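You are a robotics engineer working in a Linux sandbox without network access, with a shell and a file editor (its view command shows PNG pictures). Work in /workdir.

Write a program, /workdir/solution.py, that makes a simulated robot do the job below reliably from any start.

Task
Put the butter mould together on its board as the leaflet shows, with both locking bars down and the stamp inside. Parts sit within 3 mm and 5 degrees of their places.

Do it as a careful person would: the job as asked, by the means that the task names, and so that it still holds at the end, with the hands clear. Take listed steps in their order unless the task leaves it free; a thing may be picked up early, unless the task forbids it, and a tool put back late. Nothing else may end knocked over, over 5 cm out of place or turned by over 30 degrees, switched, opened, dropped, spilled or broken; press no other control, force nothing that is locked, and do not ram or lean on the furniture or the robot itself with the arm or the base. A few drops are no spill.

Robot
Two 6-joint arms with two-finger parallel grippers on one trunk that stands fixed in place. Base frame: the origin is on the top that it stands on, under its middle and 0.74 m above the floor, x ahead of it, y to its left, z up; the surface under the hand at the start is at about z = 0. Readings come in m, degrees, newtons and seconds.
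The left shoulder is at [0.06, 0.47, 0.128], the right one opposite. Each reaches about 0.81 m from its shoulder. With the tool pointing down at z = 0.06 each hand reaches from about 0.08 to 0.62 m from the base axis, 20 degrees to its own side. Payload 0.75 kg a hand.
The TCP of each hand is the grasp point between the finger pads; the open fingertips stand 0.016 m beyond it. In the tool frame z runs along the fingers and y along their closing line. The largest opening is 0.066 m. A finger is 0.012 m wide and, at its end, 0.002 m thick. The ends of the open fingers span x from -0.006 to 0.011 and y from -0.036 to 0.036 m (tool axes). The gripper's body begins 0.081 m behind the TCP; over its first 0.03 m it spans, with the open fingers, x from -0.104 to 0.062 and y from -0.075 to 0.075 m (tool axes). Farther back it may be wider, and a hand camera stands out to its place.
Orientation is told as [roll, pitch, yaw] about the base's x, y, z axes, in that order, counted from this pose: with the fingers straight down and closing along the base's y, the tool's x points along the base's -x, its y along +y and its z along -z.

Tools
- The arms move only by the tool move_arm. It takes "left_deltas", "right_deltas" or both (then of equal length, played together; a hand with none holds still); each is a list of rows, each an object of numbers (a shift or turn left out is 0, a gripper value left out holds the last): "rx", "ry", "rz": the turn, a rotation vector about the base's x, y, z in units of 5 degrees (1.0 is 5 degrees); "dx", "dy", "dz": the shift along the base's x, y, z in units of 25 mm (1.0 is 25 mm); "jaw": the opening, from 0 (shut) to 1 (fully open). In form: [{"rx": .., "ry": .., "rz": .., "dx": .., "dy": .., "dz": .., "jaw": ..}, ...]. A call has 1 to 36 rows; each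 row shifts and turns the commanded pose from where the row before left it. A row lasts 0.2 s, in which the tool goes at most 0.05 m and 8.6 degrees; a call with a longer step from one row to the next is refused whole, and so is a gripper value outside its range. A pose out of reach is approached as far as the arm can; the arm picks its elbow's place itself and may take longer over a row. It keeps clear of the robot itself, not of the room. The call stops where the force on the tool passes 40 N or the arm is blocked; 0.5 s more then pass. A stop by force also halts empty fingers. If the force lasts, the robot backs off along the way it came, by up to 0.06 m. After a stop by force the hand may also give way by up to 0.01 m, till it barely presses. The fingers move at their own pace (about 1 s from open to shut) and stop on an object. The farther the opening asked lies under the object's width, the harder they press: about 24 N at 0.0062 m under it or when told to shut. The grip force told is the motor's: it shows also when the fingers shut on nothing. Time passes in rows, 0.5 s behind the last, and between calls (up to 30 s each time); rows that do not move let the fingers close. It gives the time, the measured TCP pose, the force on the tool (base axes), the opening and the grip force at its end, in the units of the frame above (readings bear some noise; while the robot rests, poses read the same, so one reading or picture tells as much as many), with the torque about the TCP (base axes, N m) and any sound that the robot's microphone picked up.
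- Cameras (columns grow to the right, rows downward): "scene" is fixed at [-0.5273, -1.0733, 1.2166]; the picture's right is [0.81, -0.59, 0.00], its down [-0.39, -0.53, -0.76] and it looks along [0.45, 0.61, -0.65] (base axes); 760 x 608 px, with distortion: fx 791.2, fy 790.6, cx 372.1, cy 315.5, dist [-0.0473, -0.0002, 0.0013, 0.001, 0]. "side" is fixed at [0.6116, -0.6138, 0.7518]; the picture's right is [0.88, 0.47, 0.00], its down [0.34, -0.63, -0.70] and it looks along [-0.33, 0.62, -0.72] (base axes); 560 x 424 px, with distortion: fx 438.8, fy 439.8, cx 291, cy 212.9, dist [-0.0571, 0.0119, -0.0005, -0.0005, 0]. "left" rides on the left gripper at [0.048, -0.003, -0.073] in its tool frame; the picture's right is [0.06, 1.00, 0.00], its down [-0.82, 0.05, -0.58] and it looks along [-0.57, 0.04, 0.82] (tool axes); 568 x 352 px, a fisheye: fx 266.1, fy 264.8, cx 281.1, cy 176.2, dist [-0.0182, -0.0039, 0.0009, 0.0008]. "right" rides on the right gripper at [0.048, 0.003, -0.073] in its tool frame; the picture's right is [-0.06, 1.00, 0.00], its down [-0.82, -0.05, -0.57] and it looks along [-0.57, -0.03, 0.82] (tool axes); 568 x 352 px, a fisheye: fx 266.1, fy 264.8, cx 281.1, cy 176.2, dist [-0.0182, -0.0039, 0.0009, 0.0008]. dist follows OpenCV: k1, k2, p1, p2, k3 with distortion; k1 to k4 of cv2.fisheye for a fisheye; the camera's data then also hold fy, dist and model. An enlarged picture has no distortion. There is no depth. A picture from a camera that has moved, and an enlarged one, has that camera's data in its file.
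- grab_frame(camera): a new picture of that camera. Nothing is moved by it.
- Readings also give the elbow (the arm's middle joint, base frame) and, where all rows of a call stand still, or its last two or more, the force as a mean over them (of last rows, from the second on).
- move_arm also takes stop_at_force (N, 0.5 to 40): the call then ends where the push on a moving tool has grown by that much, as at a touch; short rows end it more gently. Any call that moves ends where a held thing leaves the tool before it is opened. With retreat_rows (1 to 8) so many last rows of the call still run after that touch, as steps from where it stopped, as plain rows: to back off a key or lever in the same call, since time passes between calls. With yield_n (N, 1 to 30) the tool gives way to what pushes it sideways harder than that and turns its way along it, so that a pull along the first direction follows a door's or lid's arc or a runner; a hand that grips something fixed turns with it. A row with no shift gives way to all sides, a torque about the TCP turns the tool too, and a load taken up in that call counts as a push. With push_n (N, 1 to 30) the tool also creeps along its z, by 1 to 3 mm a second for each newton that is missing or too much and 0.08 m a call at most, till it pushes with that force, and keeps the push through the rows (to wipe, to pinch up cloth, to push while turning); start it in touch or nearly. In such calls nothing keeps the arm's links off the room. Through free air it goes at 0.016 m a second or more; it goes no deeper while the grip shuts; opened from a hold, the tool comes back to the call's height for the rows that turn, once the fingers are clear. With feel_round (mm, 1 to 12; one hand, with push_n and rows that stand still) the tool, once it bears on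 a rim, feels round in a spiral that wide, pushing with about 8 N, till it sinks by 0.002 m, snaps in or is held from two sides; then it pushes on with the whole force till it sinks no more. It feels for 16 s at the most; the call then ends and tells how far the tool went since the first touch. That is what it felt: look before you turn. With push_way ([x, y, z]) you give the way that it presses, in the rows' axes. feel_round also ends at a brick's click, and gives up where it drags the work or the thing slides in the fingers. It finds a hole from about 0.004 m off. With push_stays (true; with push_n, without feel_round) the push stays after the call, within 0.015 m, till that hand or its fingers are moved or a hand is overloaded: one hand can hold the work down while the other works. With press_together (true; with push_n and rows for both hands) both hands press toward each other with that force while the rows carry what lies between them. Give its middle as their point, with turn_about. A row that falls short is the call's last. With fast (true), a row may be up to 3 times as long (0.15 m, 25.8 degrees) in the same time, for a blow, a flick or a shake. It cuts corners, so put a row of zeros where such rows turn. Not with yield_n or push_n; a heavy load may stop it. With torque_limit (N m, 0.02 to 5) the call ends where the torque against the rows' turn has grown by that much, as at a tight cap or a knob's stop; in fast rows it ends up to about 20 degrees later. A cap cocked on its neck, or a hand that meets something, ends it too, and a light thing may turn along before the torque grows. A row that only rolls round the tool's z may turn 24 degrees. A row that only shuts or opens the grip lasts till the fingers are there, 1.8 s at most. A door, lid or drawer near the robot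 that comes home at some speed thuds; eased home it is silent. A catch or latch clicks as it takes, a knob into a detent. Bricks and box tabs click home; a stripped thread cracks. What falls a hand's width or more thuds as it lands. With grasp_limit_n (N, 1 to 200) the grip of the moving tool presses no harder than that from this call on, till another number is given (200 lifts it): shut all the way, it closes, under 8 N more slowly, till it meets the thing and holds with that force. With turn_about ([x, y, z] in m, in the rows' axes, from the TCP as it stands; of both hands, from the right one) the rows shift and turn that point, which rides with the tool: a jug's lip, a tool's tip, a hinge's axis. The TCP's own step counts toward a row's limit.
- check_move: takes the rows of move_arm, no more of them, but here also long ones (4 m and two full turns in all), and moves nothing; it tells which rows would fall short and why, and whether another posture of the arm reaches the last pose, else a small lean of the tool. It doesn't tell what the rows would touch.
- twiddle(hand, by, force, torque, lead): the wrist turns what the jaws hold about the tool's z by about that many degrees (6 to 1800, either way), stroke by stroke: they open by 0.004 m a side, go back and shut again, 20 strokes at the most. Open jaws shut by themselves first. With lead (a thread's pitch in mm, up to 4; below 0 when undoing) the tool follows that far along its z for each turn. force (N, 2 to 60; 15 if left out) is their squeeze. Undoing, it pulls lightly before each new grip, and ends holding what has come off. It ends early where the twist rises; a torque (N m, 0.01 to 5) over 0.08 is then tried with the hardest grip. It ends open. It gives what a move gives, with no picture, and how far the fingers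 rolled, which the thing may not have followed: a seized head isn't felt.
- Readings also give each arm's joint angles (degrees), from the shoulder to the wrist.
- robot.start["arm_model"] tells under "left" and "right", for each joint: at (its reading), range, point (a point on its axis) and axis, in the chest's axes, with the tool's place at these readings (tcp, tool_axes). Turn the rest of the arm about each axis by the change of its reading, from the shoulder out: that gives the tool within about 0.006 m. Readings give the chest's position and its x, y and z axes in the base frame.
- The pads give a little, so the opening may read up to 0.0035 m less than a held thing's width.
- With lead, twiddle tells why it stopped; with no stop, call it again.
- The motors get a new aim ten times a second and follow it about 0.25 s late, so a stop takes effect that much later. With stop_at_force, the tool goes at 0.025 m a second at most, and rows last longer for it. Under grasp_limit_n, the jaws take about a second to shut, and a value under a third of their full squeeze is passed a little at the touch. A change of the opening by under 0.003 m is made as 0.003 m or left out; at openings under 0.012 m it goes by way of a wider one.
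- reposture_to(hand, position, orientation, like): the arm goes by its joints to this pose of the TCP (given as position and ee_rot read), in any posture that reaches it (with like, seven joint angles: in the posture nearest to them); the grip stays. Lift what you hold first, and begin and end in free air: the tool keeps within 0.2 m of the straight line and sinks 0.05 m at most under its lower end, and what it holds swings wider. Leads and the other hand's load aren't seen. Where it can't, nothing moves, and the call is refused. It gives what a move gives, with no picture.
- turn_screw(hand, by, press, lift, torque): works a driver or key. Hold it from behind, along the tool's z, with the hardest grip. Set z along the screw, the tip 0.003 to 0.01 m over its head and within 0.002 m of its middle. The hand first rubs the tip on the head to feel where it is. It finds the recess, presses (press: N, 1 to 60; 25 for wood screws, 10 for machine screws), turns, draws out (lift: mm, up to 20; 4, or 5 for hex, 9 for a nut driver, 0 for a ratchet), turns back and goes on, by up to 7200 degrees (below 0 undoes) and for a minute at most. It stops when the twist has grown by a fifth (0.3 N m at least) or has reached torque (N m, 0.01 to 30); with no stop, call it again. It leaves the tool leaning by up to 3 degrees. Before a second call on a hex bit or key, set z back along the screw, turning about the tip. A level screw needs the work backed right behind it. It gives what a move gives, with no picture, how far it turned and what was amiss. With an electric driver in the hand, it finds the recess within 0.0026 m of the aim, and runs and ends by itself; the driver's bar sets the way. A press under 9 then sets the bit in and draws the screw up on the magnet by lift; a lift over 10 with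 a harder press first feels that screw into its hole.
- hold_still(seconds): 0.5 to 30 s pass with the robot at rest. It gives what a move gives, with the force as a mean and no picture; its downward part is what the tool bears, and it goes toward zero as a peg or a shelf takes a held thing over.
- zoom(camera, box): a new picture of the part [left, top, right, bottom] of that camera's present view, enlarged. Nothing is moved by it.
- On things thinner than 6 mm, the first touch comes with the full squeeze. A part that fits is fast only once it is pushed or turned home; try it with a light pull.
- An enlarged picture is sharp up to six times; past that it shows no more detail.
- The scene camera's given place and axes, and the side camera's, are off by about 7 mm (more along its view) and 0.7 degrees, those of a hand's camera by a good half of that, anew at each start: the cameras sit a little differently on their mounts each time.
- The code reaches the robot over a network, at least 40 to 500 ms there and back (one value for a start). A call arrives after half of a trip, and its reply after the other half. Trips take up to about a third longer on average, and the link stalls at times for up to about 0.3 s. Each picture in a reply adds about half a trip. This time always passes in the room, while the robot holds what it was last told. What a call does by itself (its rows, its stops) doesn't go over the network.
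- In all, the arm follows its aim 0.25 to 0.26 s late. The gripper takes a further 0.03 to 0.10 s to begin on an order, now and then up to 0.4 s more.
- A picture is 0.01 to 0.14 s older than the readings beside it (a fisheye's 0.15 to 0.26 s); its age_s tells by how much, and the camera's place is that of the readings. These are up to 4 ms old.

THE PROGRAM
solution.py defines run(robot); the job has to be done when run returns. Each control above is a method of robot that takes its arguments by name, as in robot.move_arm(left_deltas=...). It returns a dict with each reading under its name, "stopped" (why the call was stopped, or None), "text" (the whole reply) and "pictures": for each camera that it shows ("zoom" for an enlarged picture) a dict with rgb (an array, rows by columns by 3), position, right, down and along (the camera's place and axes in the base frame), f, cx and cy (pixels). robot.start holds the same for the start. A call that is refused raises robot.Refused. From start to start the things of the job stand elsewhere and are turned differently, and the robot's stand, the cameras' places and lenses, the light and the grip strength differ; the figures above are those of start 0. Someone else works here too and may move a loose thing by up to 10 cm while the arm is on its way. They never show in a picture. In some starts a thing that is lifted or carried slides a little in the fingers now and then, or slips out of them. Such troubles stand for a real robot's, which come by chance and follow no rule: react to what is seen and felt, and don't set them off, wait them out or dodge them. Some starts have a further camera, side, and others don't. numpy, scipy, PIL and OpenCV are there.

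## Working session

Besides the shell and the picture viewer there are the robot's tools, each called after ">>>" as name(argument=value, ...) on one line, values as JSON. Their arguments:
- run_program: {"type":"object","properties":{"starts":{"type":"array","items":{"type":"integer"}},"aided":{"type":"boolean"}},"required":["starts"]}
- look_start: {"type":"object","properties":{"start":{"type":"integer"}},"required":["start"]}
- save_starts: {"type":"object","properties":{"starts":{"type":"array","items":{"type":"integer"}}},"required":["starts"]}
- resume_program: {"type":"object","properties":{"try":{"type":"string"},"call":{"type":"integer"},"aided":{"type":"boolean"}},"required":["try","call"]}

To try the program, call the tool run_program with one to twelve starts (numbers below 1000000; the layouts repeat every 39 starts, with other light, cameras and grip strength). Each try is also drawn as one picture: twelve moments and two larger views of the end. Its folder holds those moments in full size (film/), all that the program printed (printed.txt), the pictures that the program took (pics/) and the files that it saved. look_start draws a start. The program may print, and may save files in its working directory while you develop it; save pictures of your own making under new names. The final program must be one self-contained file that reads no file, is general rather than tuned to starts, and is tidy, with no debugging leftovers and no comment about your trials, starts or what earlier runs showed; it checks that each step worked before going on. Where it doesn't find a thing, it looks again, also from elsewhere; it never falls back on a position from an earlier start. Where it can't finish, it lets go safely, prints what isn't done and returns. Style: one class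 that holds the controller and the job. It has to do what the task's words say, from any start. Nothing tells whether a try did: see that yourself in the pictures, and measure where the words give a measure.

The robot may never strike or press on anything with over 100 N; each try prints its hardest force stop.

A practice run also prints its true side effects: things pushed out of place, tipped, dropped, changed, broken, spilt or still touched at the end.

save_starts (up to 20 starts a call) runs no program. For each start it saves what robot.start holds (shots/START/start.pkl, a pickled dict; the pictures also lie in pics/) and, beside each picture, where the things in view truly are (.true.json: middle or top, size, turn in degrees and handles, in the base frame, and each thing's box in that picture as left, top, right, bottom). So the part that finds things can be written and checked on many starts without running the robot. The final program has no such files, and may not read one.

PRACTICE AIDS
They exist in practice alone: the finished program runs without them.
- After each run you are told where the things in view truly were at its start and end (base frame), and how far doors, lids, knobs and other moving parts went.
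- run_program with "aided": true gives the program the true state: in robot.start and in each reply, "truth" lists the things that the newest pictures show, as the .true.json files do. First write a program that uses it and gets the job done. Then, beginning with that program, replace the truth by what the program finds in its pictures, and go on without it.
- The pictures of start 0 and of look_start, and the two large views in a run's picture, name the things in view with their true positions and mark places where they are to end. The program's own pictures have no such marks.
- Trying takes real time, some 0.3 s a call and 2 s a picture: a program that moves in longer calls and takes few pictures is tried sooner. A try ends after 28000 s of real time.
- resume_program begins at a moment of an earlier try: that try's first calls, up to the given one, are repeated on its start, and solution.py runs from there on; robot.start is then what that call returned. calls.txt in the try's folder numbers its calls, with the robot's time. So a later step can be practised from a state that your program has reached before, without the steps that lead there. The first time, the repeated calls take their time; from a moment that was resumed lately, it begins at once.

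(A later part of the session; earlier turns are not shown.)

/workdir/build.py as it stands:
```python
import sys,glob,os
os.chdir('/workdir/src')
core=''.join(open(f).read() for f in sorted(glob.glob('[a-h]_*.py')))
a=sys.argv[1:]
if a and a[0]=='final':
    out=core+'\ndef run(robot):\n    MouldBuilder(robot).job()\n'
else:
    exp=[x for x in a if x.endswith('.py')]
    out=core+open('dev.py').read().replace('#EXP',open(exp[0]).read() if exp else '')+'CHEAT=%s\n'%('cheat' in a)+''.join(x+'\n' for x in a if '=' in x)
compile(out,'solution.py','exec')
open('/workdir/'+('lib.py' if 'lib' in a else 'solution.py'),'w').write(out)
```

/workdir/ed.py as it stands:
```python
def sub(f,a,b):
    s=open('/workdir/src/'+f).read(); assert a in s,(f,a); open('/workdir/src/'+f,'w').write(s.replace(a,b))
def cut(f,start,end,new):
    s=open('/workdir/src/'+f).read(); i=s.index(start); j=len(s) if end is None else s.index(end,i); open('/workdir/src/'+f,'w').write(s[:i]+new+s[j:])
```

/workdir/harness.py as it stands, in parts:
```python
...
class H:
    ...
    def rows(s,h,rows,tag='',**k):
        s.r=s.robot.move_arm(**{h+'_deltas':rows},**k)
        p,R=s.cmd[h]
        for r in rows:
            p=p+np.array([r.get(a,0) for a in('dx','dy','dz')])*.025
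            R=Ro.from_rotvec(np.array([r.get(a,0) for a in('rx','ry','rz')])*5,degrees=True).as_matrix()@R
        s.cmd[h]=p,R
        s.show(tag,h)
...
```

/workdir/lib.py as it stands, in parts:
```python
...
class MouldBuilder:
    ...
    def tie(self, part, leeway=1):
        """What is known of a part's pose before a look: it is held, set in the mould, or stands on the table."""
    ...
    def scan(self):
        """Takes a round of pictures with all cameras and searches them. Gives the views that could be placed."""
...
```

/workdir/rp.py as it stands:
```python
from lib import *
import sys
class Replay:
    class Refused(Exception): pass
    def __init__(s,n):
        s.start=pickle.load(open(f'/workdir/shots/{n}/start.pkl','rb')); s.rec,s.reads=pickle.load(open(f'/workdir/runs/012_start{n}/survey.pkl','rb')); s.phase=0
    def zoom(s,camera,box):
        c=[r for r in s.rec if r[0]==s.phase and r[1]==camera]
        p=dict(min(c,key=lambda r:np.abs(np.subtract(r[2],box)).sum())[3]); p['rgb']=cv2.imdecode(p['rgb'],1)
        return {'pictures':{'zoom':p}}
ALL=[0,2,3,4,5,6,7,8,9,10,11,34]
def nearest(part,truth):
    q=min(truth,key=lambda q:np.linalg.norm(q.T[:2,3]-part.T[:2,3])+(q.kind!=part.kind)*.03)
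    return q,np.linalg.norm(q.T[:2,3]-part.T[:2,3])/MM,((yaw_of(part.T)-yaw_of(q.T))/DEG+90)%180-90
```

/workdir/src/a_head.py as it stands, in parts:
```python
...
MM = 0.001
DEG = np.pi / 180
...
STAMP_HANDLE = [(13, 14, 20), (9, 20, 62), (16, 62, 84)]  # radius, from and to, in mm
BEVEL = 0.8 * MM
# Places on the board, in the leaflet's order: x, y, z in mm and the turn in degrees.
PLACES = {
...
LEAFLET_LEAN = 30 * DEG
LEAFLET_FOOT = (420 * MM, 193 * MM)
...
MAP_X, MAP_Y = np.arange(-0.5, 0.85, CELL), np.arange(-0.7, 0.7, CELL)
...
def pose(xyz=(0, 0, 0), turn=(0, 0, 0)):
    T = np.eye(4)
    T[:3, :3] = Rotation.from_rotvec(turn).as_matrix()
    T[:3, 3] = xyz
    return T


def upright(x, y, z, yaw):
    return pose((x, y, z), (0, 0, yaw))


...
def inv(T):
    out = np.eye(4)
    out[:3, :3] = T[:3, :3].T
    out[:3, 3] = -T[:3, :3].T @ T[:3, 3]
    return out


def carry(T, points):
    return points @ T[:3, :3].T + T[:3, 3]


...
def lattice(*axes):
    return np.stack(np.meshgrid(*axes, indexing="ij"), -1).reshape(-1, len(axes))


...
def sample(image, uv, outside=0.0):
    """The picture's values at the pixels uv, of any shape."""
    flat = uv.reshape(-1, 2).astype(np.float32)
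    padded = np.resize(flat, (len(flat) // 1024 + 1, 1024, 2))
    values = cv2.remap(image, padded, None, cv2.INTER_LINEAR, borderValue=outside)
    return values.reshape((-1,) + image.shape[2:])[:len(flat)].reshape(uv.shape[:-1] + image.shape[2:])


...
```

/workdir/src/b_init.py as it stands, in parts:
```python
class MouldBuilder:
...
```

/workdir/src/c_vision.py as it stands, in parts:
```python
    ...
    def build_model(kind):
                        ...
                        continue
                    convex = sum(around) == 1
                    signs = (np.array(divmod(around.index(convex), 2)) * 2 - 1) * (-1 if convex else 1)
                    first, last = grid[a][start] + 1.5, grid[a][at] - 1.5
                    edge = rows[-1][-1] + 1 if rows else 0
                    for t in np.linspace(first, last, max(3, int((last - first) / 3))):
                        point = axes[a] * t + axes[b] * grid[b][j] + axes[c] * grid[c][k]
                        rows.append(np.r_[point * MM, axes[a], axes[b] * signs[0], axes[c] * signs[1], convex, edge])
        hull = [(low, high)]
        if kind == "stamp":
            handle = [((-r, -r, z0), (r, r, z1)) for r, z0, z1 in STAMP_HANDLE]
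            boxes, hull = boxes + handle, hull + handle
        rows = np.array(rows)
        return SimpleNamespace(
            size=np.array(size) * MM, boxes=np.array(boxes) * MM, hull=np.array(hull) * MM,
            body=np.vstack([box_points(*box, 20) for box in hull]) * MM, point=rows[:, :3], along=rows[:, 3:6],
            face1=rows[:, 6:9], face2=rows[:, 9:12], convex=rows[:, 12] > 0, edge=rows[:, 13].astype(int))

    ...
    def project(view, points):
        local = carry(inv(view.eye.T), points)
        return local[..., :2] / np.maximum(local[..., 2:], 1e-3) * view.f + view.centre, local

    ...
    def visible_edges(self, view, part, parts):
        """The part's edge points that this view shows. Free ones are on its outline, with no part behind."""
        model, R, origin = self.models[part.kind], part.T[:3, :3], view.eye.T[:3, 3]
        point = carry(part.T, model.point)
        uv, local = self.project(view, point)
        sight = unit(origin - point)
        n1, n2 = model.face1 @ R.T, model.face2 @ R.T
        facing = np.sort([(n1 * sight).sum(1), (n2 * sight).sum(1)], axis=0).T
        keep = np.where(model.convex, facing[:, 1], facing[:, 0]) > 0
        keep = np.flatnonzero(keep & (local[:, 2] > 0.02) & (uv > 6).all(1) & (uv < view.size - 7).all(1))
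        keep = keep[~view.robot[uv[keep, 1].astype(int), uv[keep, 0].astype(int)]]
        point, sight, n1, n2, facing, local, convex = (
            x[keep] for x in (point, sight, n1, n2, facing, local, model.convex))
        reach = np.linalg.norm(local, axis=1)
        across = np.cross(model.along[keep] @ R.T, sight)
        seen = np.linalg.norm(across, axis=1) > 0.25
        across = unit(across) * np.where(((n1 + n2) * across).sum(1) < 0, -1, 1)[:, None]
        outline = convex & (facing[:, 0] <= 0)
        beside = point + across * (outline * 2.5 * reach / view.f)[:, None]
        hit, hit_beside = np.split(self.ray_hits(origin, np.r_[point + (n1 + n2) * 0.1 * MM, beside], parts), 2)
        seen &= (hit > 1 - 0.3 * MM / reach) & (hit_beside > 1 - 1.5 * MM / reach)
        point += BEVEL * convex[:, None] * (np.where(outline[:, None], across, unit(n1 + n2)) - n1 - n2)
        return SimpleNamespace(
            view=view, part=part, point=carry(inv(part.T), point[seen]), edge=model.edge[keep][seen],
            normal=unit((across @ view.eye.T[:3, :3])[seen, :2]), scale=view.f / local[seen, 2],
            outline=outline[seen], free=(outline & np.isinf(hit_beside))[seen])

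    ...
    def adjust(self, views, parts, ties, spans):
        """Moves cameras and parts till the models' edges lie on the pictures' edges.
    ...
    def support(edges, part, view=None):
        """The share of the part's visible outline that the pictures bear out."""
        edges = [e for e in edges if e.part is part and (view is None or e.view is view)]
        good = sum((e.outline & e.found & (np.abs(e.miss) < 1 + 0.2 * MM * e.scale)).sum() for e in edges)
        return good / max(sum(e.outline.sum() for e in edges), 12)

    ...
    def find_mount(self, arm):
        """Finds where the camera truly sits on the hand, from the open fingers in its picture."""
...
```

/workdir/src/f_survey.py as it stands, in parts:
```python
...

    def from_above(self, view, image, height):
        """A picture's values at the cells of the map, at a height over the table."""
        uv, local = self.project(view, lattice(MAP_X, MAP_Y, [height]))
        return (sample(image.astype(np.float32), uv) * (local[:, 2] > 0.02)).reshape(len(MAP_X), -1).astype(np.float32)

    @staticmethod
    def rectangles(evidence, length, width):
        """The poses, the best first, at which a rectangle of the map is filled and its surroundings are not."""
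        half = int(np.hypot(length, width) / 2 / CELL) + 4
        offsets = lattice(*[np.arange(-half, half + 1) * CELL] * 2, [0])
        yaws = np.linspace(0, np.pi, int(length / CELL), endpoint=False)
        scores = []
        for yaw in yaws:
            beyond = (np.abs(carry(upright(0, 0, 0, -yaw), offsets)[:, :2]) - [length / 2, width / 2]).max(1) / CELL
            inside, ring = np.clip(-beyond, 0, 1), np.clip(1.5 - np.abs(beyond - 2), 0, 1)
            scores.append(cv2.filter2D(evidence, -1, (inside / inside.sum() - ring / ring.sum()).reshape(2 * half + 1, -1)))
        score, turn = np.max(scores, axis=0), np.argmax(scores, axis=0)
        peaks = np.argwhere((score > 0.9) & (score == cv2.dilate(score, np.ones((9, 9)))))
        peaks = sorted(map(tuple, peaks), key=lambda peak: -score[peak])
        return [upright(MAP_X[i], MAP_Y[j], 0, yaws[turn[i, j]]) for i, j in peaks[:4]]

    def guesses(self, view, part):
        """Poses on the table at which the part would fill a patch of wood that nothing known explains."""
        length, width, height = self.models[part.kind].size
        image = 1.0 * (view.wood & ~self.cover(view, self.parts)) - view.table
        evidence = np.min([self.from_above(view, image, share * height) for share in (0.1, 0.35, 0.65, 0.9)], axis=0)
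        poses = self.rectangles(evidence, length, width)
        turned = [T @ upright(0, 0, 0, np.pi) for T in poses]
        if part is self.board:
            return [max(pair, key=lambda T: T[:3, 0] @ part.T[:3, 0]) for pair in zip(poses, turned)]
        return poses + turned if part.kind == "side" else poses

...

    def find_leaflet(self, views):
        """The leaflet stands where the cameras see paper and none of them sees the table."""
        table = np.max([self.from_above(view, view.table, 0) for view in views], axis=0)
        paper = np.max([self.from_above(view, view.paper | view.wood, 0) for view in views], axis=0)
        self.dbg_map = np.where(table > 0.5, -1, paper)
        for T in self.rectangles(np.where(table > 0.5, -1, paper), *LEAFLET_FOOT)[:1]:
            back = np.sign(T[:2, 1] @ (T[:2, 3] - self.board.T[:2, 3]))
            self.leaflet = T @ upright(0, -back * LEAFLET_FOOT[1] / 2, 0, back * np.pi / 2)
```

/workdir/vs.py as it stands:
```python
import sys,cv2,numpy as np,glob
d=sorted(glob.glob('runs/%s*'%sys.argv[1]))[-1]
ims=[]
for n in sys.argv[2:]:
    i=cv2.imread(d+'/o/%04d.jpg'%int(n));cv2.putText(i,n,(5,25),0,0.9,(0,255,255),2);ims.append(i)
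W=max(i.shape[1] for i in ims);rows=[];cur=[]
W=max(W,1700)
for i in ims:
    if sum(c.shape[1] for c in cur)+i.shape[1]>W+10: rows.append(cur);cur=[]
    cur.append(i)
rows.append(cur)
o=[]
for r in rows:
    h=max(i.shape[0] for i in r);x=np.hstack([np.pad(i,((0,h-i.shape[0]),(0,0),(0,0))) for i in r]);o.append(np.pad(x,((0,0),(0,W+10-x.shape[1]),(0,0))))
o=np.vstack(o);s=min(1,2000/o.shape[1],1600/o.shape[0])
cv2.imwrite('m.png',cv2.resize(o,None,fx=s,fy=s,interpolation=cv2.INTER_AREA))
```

View /workdir/m.png

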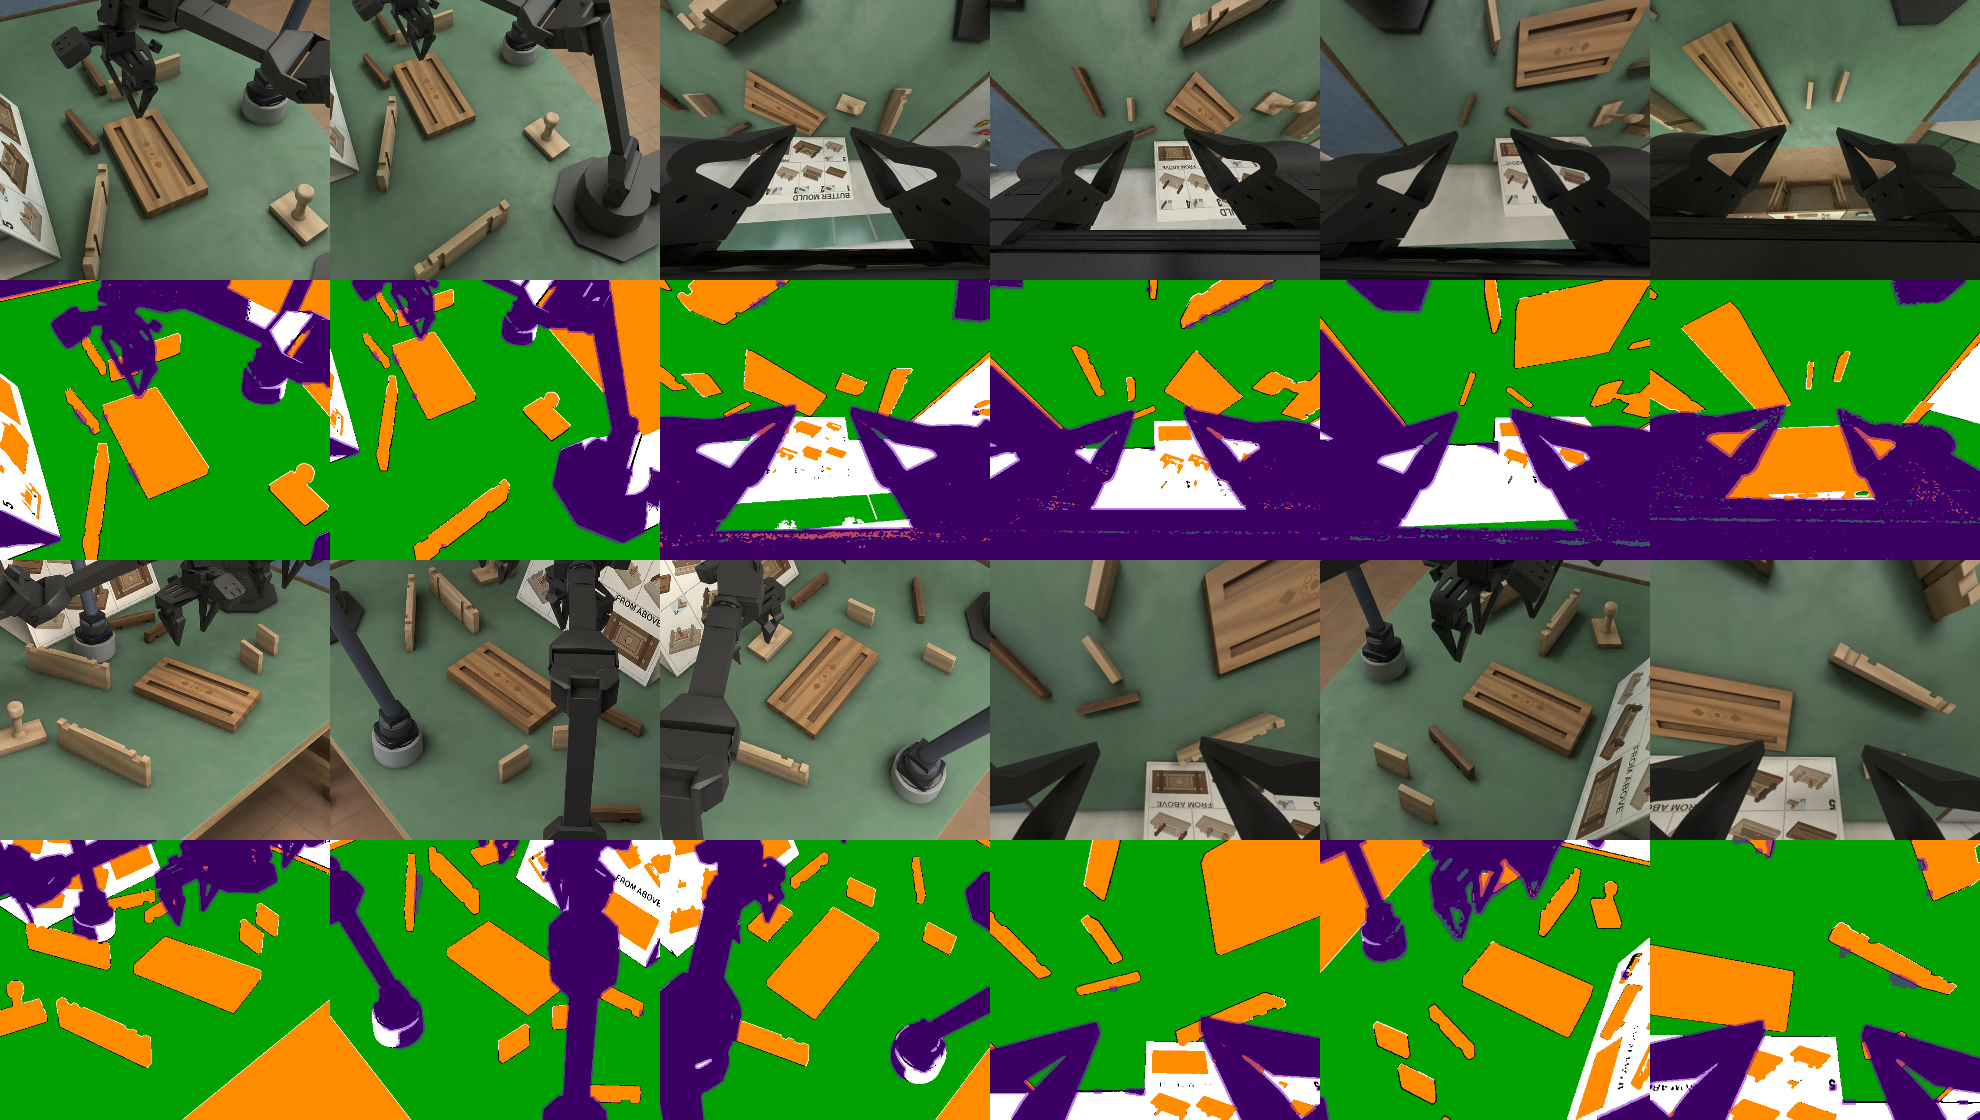

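```bash
cd /workdir; python3 - <<'EOF'
from ed import *
cut('f_survey.py','    def from_above(','    @staticmethod\n    def rectangles','''    def values_at(self, view, image, points):
        uv, local = self.project(view, points)
        return sample(image.astype(np.float32), uv) * (local[..., 2] > 0.02)

    def from_above(self, view, image, height):
        """A picture's values at the cells of the map, at a height over the table."""
        return self.values_at(view, image, lattice(MAP_X, MAP_Y, [height])).reshape(len(MAP_X), -1)

''')
sub('f_survey.py','def rectangles(evidence, length, width):','def rectangles(evidence, length, width, least):')
sub('f_survey.py','(score > 0.9)','(score > least)')
sub('f_survey.py','self.rectangles(evidence, length, width)','self.rectangles(evidence, length, width, 0.9)')
cut('f_survey.py','    def find_leaflet(',None,'''    def find_leaflet(self, views):
        """The leaflet stands on the part of the table where the cameras see paper and none sees the table."""
        table = np.max([self.from_above(view, view.table, 0) for view in views], axis=0) > 0.5
        paper = np.max([self.from_above(view, view.paper | view.wood, 0) for view in views], axis=0)
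        outline = max(cv2.findContours(table.astype(np.uint8), cv2.RETR_EXTERNAL, cv2.CHAIN_APPROX_SIMPLE)[0], key=cv2.contourArea)
        within = cv2.fillConvexPoly(np.zeros(table.shape, np.uint8), cv2.convexHull(outline), 1)
        self.dbg_map = np.where(table, -1, paper * within)
        width, depth = LEAFLET_FOOT
        for T in self.rectangles(np.where(table, -1, paper * within).astype(np.float32), width, depth, 0.8)[:1]:
            back = np.sign(T[:2, 1] @ (T[:2, 3] - self.board.T[:2, 3]))
            front = T @ upright(0, -back * depth / 2, 0, back * np.pi / 2)
            options = np.array([front @ upright(x * MM, y * MM, 0, yaw * DEG) for x, y, yaw in lattice(
                np.arange(-12, 13, 4), np.arange(-60, 61, 5), np.arange(-3, 4))])
            score = 0
            for margin, weight in ((-5 * MM, -2), (5 * MM, 1)):
                rim = np.r_[lattice([0], np.linspace(-0.48, 0.48, 10) * width, [-margin]),
                            lattice([0], [-width / 2 - margin, width / 2 + margin], np.linspace(0.01, 0.2, 8))]
                points = carry(pose(turn=(0, LEAFLET_LEAN, 0)), rim) @ options[:, :3, :3].transpose(0, 2, 1) + options[:, None, :3, 3]
                score += weight * sum(self.values_at(view, view.table, points).sum(1) for view in views)
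            self.leaflet = options[score.argmax()]

''')
EOF
python3 build.py lib; python3 t11.py
```

```text
0 sssllrrxxx bo:5/-0.4 en:5/-0.5 si:4/-0.1 si:5/0.1 ba:5/0.3 st:4/0.4 en:4/0.2 ba:4/0.2 lost [] leaf [-2. -5.  0.] 14.5s
2 sssllrrxxx bo:7/-0.9 en:4/-0.6 en:5/-0.6 si:10/-0.4 ba:6/-0.9 si:9/-0.4 st:9/-0.7 ba:4/-0.4 lost [] leaf [6. 1. 0.] 13.3s
3 sssllrrxxx bo:3/0.5 en:4/0.5 en:3/-0.1 ba:4/-0.1 st:3/0.4 ba:4/0.0 si:3/0.1 si:3/0.0 lost [] leaf [ 4. -1.  0.] 14.9s
4 sssllrrxxx bo:1/0.6 en:3/-0.1 en:3/0.7 si:1/0.7 ba:3/0.4 ba:2/0.1 si:2/-0.1 st:0/0.4 lost [] leaf [ 2. -4. -0.] 15.5s
5 sssllrrxxx en:6/-0.0 en:5/-0.1 si:5/0.2 ba:6/-0.0 ba:5/0.2 si:5/-0.0 bo:5/0.0 st:6/0.3 lost [] leaf [1. 3. 1.] 17.4s
6 sssllrrxxx bo:5/0.1 en:4/0.2 en:5/-0.5 ba:4/0.5 st:5/0.5 ba:5/-0.0 si:4/0.0 si:5/-0.5 lost [] leaf [3. 2. 1.] 16.4s
7 sssllrrxxx bo:0/0.2 ba:0/-0.1 si:1/-0.2 ba:0/-0.2 en:1/0.5 si:0/0.4 st:0/-0.5 en:1/0.2 lost [] leaf [ 1.  2. -0.] 15.9s
8 sssllrrxxx bo:2/-0.0 en:2/0.2 en:1/0.4 ba:1/0.2 ba:2/0.1 st:1/-0.1 si:2/0.0 si:2/0.5 lost [] leaf [-0. -1.  1.] 15.8s
9 sssllrrxxx bo:4/0.1 en:4/-0.6 en:4/0.4 ba:4/-0.6 ba:5/0.2 si:4/-0.4 st:5/-0.4 si:5/0.4 lost [] leaf [-3.  2.  1.] 16.7s
10 sssllrrxxx bo:1/-0.5 en:1/0.2 en:1/0.1 si:1/0.0 ba:2/-0.3 ba:0/-0.3 si:2/-0.1 st:3/-0.2 lost [] leaf [-0. -3. -0.] 15.0s
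11 sssllrrxxx bo:5/-0.1 ba:5/0.4 en:6/0.4 si:5/0.3 ba:6/0.1 st:4/0.5 si:4/-0.0 en:5/0.0 lost [] leaf [ 2.  6. -0.] 14.1s
34 sssllrrxxx bo:4/0.6 en:4/-0.3 en:4/-0.0 si:4/0.5 si:4/0.4 ba:5/0.5 ba:4/0.7 st:5/0.1 lost [] leaf [-0.11  0.04] 11.8s
```

View /workdir/m.png

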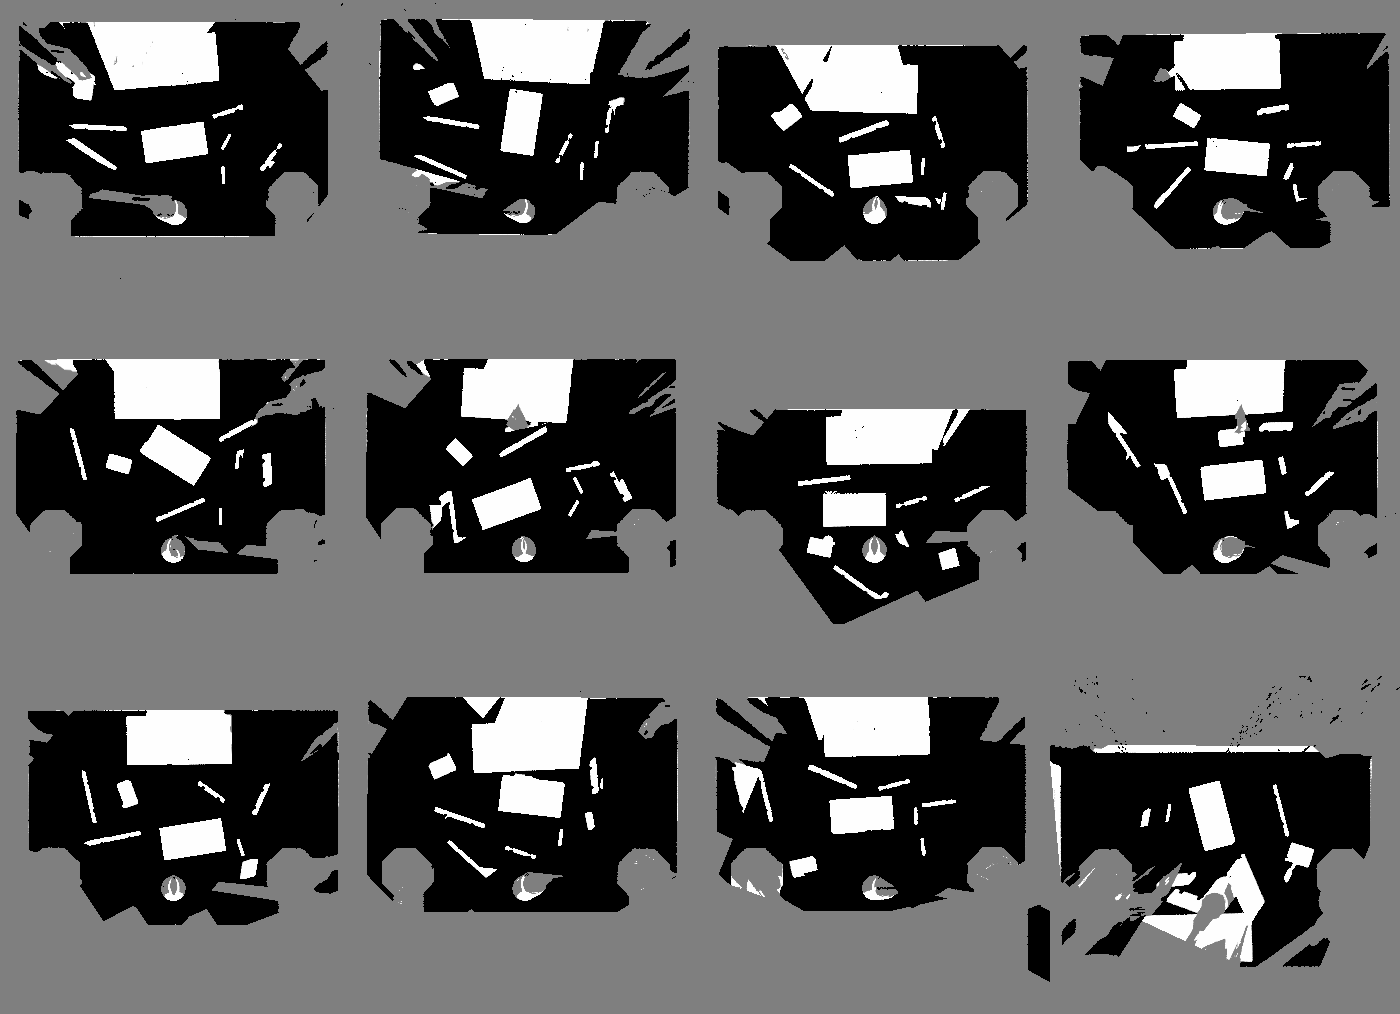

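```bash
cd /workdir; ls runs/011_start1/o | tail -4; python3 vs.py 011_start1 346; grep -v step runs/011_start1/out.txt | tail -32 | grep -v "^ *File\|^    " | cut -c1-220
```

```text
0307.jpg
0313.jpg
0341.jpg
0346.jpg
 257  433   look r 2 d [  0.05   0.20   0.17 |  0.08  -0.03  -0.03] grip [ -0.21   1.06  -0.67 |  0.24   0.10  -0.49] ba*1.00 bo1.00
 260  442   look r 2 d [  4.90  -0.51  -1.25 | -0.24  -0.59   0.08] grip [ -0.01  -0.07   0.12 | -0.09  -0.23  -0.09] bo1.00 si0.98 en0.97 ba1.00 si0.60 en1.00 ba*0.96
 265  450   look r 4 d [  0.49   0.17  -0.11 |  0.06   0.11  -0.43] grip [  0.04  -0.01  -0.09 |  0.04   0.05  -0.02] bo0.99 si0.97 en0.98 si0.90 en0.91 ba*0.95 ba0.94
 286  491 WORK bar True calls 21
 289  496   look r 2 d [ -0.08   0.05   0.93 |  0.10   0.04  -0.00] grip [  0.07  -0.04  -0.43 | -0.17   0.35  -0.12] bo0.99 si0.99 en0.96 si0.83 ba*0.93 ba1.00 en0.91
 289  496 RELEASE [ -0.98  -0.39  -0.62 | -0.43   0.74   0.29] [-1.5 -3.2 11. ] board [203.5 -45.7]
 294  506   look r 2 d [ -0.08  -0.17   0.44 | -0.03   0.02  -0.01]  bo1.00 si0.99 en1.00 si0.62 en1.00 ba0.89 ba0.98
 294  506 PLAN stamp left tilt 8 [ 0.  0. 73.] from [0.392 0.195] to [ 0.204 -0.046  0.022] 
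 297  516   look l 1 d [  0.81  -1.70   2.47 | -0.18   0.23  -0.02]  bo0.50 st1.00
 299  519   look l 1 d [ -0.28  -0.11   0.15 |  0.01   0.06  -0.01]  st1.00
 304  528   look l 2 d [ -0.00  -0.00  -0.00 | -0.00   0.00  -0.00] grip [  0.16  -0.22  -0.44 | -0.01  -0.09   0.07] st*1.00
 307  539   look l 2 d [  0.26   0.65  -2.90 |  0.79  -0.51   0.23] grip [ -0.06  -0.00  -0.10 |  0.73   0.28  -0.02] bo1.00 si0.92 en1.00 ba0.98 si0.99 en0.89 ba0.95 st*0.94
 313  550   look l 4 d [ -0.07   0.91   0.24 | -0.15   0.04   0.03] grip [ -0.03   0.00   0.01 | -0.11  -0.35   0.08] bo1.00 si0.94 en0.99 ba0.88 si0.97 en0.83 ba0.92 st*0.98
 338  596 WORK stamp True calls 25
 341  602   look l 2 d [ -0.00   0.60  -0.13 |  0.07   0.19   0.02] grip [ -0.08   0.63  -0.34 | -0.23   0.36  -0.32] bo1.00 si0.95 en1.00 ba1.00 si0.99 en0.92 ba0.98 st*0.97
 341  602 RELEASE [ -1.37   0.24  -0.16 | -0.76   0.32  -0.49] [-0.2  0.3  9.7] board [203.4 -46.5]
 346  611   look l 2 d [  0.11  -0.43   0.12 | -0.04  -0.01   0.01]  bo1.00 si0.96 en0.98 ba0.96 si0.94 en0.94 ba0.95 st0.00
 346  611 Traceback (most recent call last):
LookupError: the stamp is not where it was

 346  611 END sim 385.100 robot wall 596.970[ WARN:0@0.008] global loadsave.cpp:275 findDecoder imread_('runs/011_start14/o/0346.jpg'): can't open/read file: check file path/integrity
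Traceback (most recent call last):
  File "/workdir/vs.py", line 6, in <module>
    W=max(i.shape[1] for i in ims);rows=[];cur=[]
  File "/workdir/vs.py", line 6, in <genexpr>
    W=max(i.shape[1] for i in ims);rows=[];cur=[]
          ^^^^^^^
AttributeError: 'NoneType' object has no attribute 'shape'
```

View /workdir/runs/011_start1/o/0346.jpg

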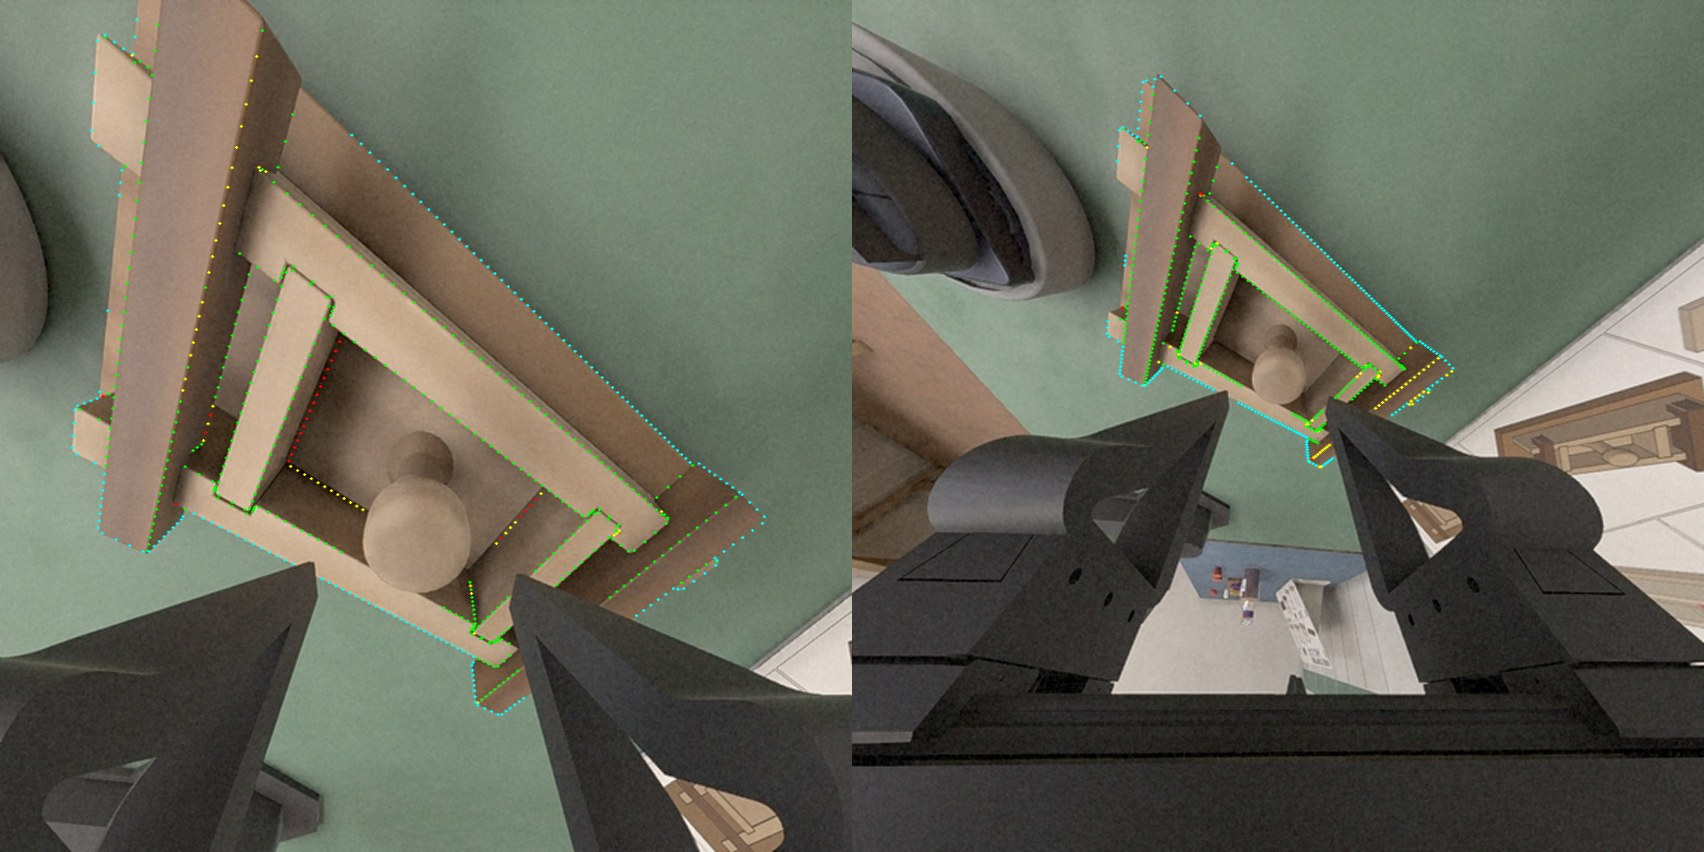

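```bash
cd /workdir; cat > t13.py <<'EOF'
from rp import *
from scipy.linalg import null_space
def ring(part,origin,r,rz,zc):
    radii=np.array([r,r,rz])*MM; c=np.array([0,0,zc])*MM
    eye=(carry(inv(part.T),origin)-c)/radii; d=eye@eye; a=np.arange(0,360,10)*DEG
    q=eye/d+np.sqrt(1-1/d)*np.c_[np.cos(a),np.sin(a)]@null_space(eye[None]).T
    return carry(part.T,c+q*radii)
ims=[]
for n in [2,7,11,34,10,5]:
    r=Replay(n); m=MouldBuilder(r)
    for a in m.arms: m.find_mount(a)
    views=m.scan(); st=[p for p in m.parts if p.kind=='stamp'][0]
    best=sorted([(-v.f/np.linalg.norm(v.eye.T[:3,3]-st.T[:3,3]),k) for k,v in enumerate(views) if m.support(m.adjust([v],[st],[m.tie(st)],(2,)),st)>.9])[:2]
    for _,k in best:
        v=views[k]; m.adjust([v],[st],[m.tie(st)],(3,2))
        c=m.project(v,carry(st.T,np.array([0,0,.05])))[0]; sc=v.f/np.linalg.norm(v.eye.T[:3,3]-st.T[:3,3]); z=320/(.11*sc)
        M=np.array([[z,0,160-z*c[0]],[0,z,160-z*c[1]]]); im=cv2.warpAffine(np.clip(v.rgb[:,:,::-1],0,255).astype('u1'),M,(320,320),flags=cv2.INTER_CUBIC)
        for uv in m.project(v,ring(st,v.eye.T[:3,3],16,11.5,72.5))[0]: cv2.circle(im,tuple(np.round((uv*z+M[:,2])).astype(int)),1,(0,0,255),-1)
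        ims.append(im)
while len(ims)%6: ims.append(ims[0]*0)
cv2.imwrite('m.png',np.vstack([np.hstack(ims[k:k+6]) for k in range(0,len(ims),6)]))
EOF
python3 t13.py
```

```text
(no output)
```

View /workdir/m.png

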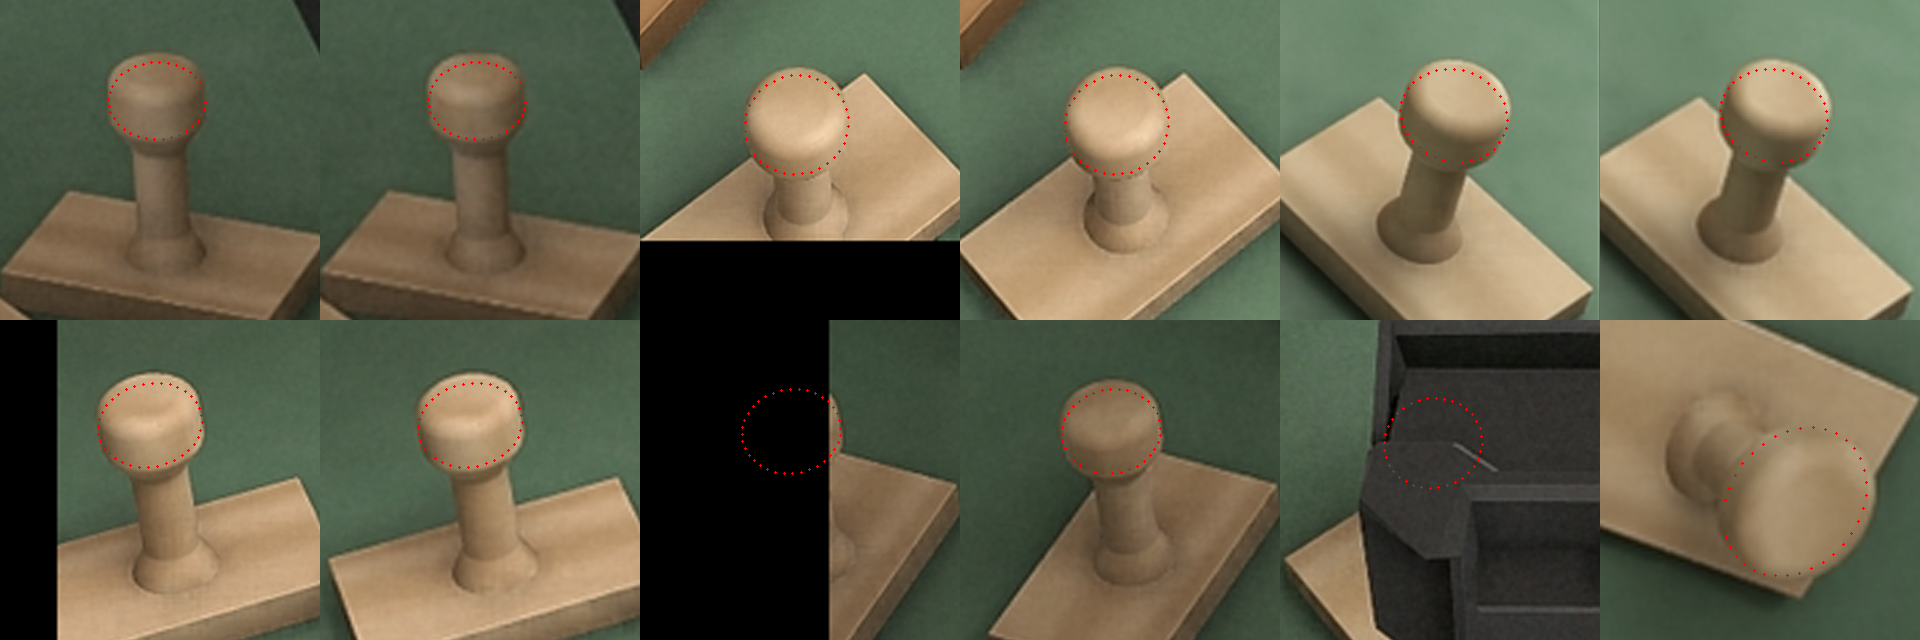

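```bash
cd /workdir; python3 - <<'EOF'
from ed import *
sub('a_head.py','BEVEL = 0.8 * MM\n','BEVEL, KNOB_BEVEL = 0.8 * MM, 6 * MM\n')
sub('c_vision.py','''        hull = [(low, high)]
        if kind == "stamp":
            handle = [((-r, -r, z0), (r, r, z1)) for r, z0, z1 in STAMP_HANDLE]
            boxes, hull = boxes + handle, hull + handle
''','''        hull, straight = [(low, high)], len(rows)
        if kind == "stamp":
            hull += [((-r, -r, z0), (r, r, z1)) for r, z0, z1 in STAMP_HANDLE]
            boxes += [((-r * a, -r * b, z0), (r * a, r * b, z1)) for r, z0, z1 in STAMP_HANDLE
                      for a, b in ((0.9, 0.4), (0.7, 0.7), (0.4, 0.9))]
            radius, bottom, top = STAMP_HANDLE[-1]
            for (z, up), k in itertools.product(((bottom, -1), (top, 1)), range(36)):
                out, along = upright(0, 0, 0, k * 10 * DEG)[:3, :2].T
                rows.append(np.r_[(out * radius + [0, 0, z]) * MM, along, out, 0, 0, up, 1, rows[-1][-1] + (k % 6 == 0)])
''')
sub('c_vision.py','convex=rows[:, 12] > 0, edge=rows[:, 13].astype(int))','convex=rows[:, 12] > 0, edge=rows[:, 13].astype(int),\n            bevel=np.where(np.arange(len(rows)) < straight, BEVEL, KNOB_BEVEL) * rows[:, 12])')
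sub('c_vision.py','''        point, sight, n1, n2, facing, local, convex = (
            x[keep] for x in (point, sight, n1, n2, facing, local, model.convex))''','''        point, sight, n1, n2, facing, local, convex, bevel = (
            x[keep] for x in (point, sight, n1, n2, facing, local, model.convex, model.bevel))''')
sub('c_vision.py','''        seen &= (hit > 1 - 0.3 * MM / reach) & (hit_beside > 1 - 1.5 * MM / reach)
        point += BEVEL * convex[:, None] * (''','''        seen &= (hit > 1 - 0.3 * MM / reach) & (hit_beside > 1 - 1.5 * MM / reach) & (outline | (bevel <= BEVEL))
        point += bevel[:, None] * (''')
EOF
python3 build.py lib
python3 - <<'EOF'
s=open('/workdir/t13.py').read()
s=s.replace("v=views[k]; m.adjust([v],[st],[m.tie(st)],(3,2))","v=views[k]; e=m.adjust([v],[st],[m.tie(st)],(3,2))[0]; z_=e.point[:,2]/MM; print(n,'top',np.round(np.median((e.miss/e.scale/MM)[(z_>73)&e.found]),2),'bot',np.round(np.median((e.miss/e.scale/MM)[(z_>50)&(z_<73)&e.found]),2),round(m.support([e],st),2))")
s=s.replace("m.project(v,ring(st,v.eye.T[:3,3],16,11.5,72.5))[0]","e.uv").replace(">.9])",">.7])")
open('/workdir/t13.py','w').write(s)
EOF
python3 t13.py 2>&1 | grep -v Warn | grep -v "ret\b\|return"
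```

```text
2 top 0.0 bot -0.21 0.95
2 top -0.08 bot -0.21 0.95
7 top -0.06 bot -0.02 0.96
7 top -0.1 bot -0.03 0.96
11 top -0.03 bot -0.07 0.98
11 top -0.08 bot -0.08 0.99
34 top -0.07 bot -0.12 0.97
34 top -0.1 bot -0.29 1.0
10 top nan bot nan 1.0
10 top -0.13 bot -0.2 0.99
5 top nan bot nan 0.94
5 top nan bot nan 0.88
```

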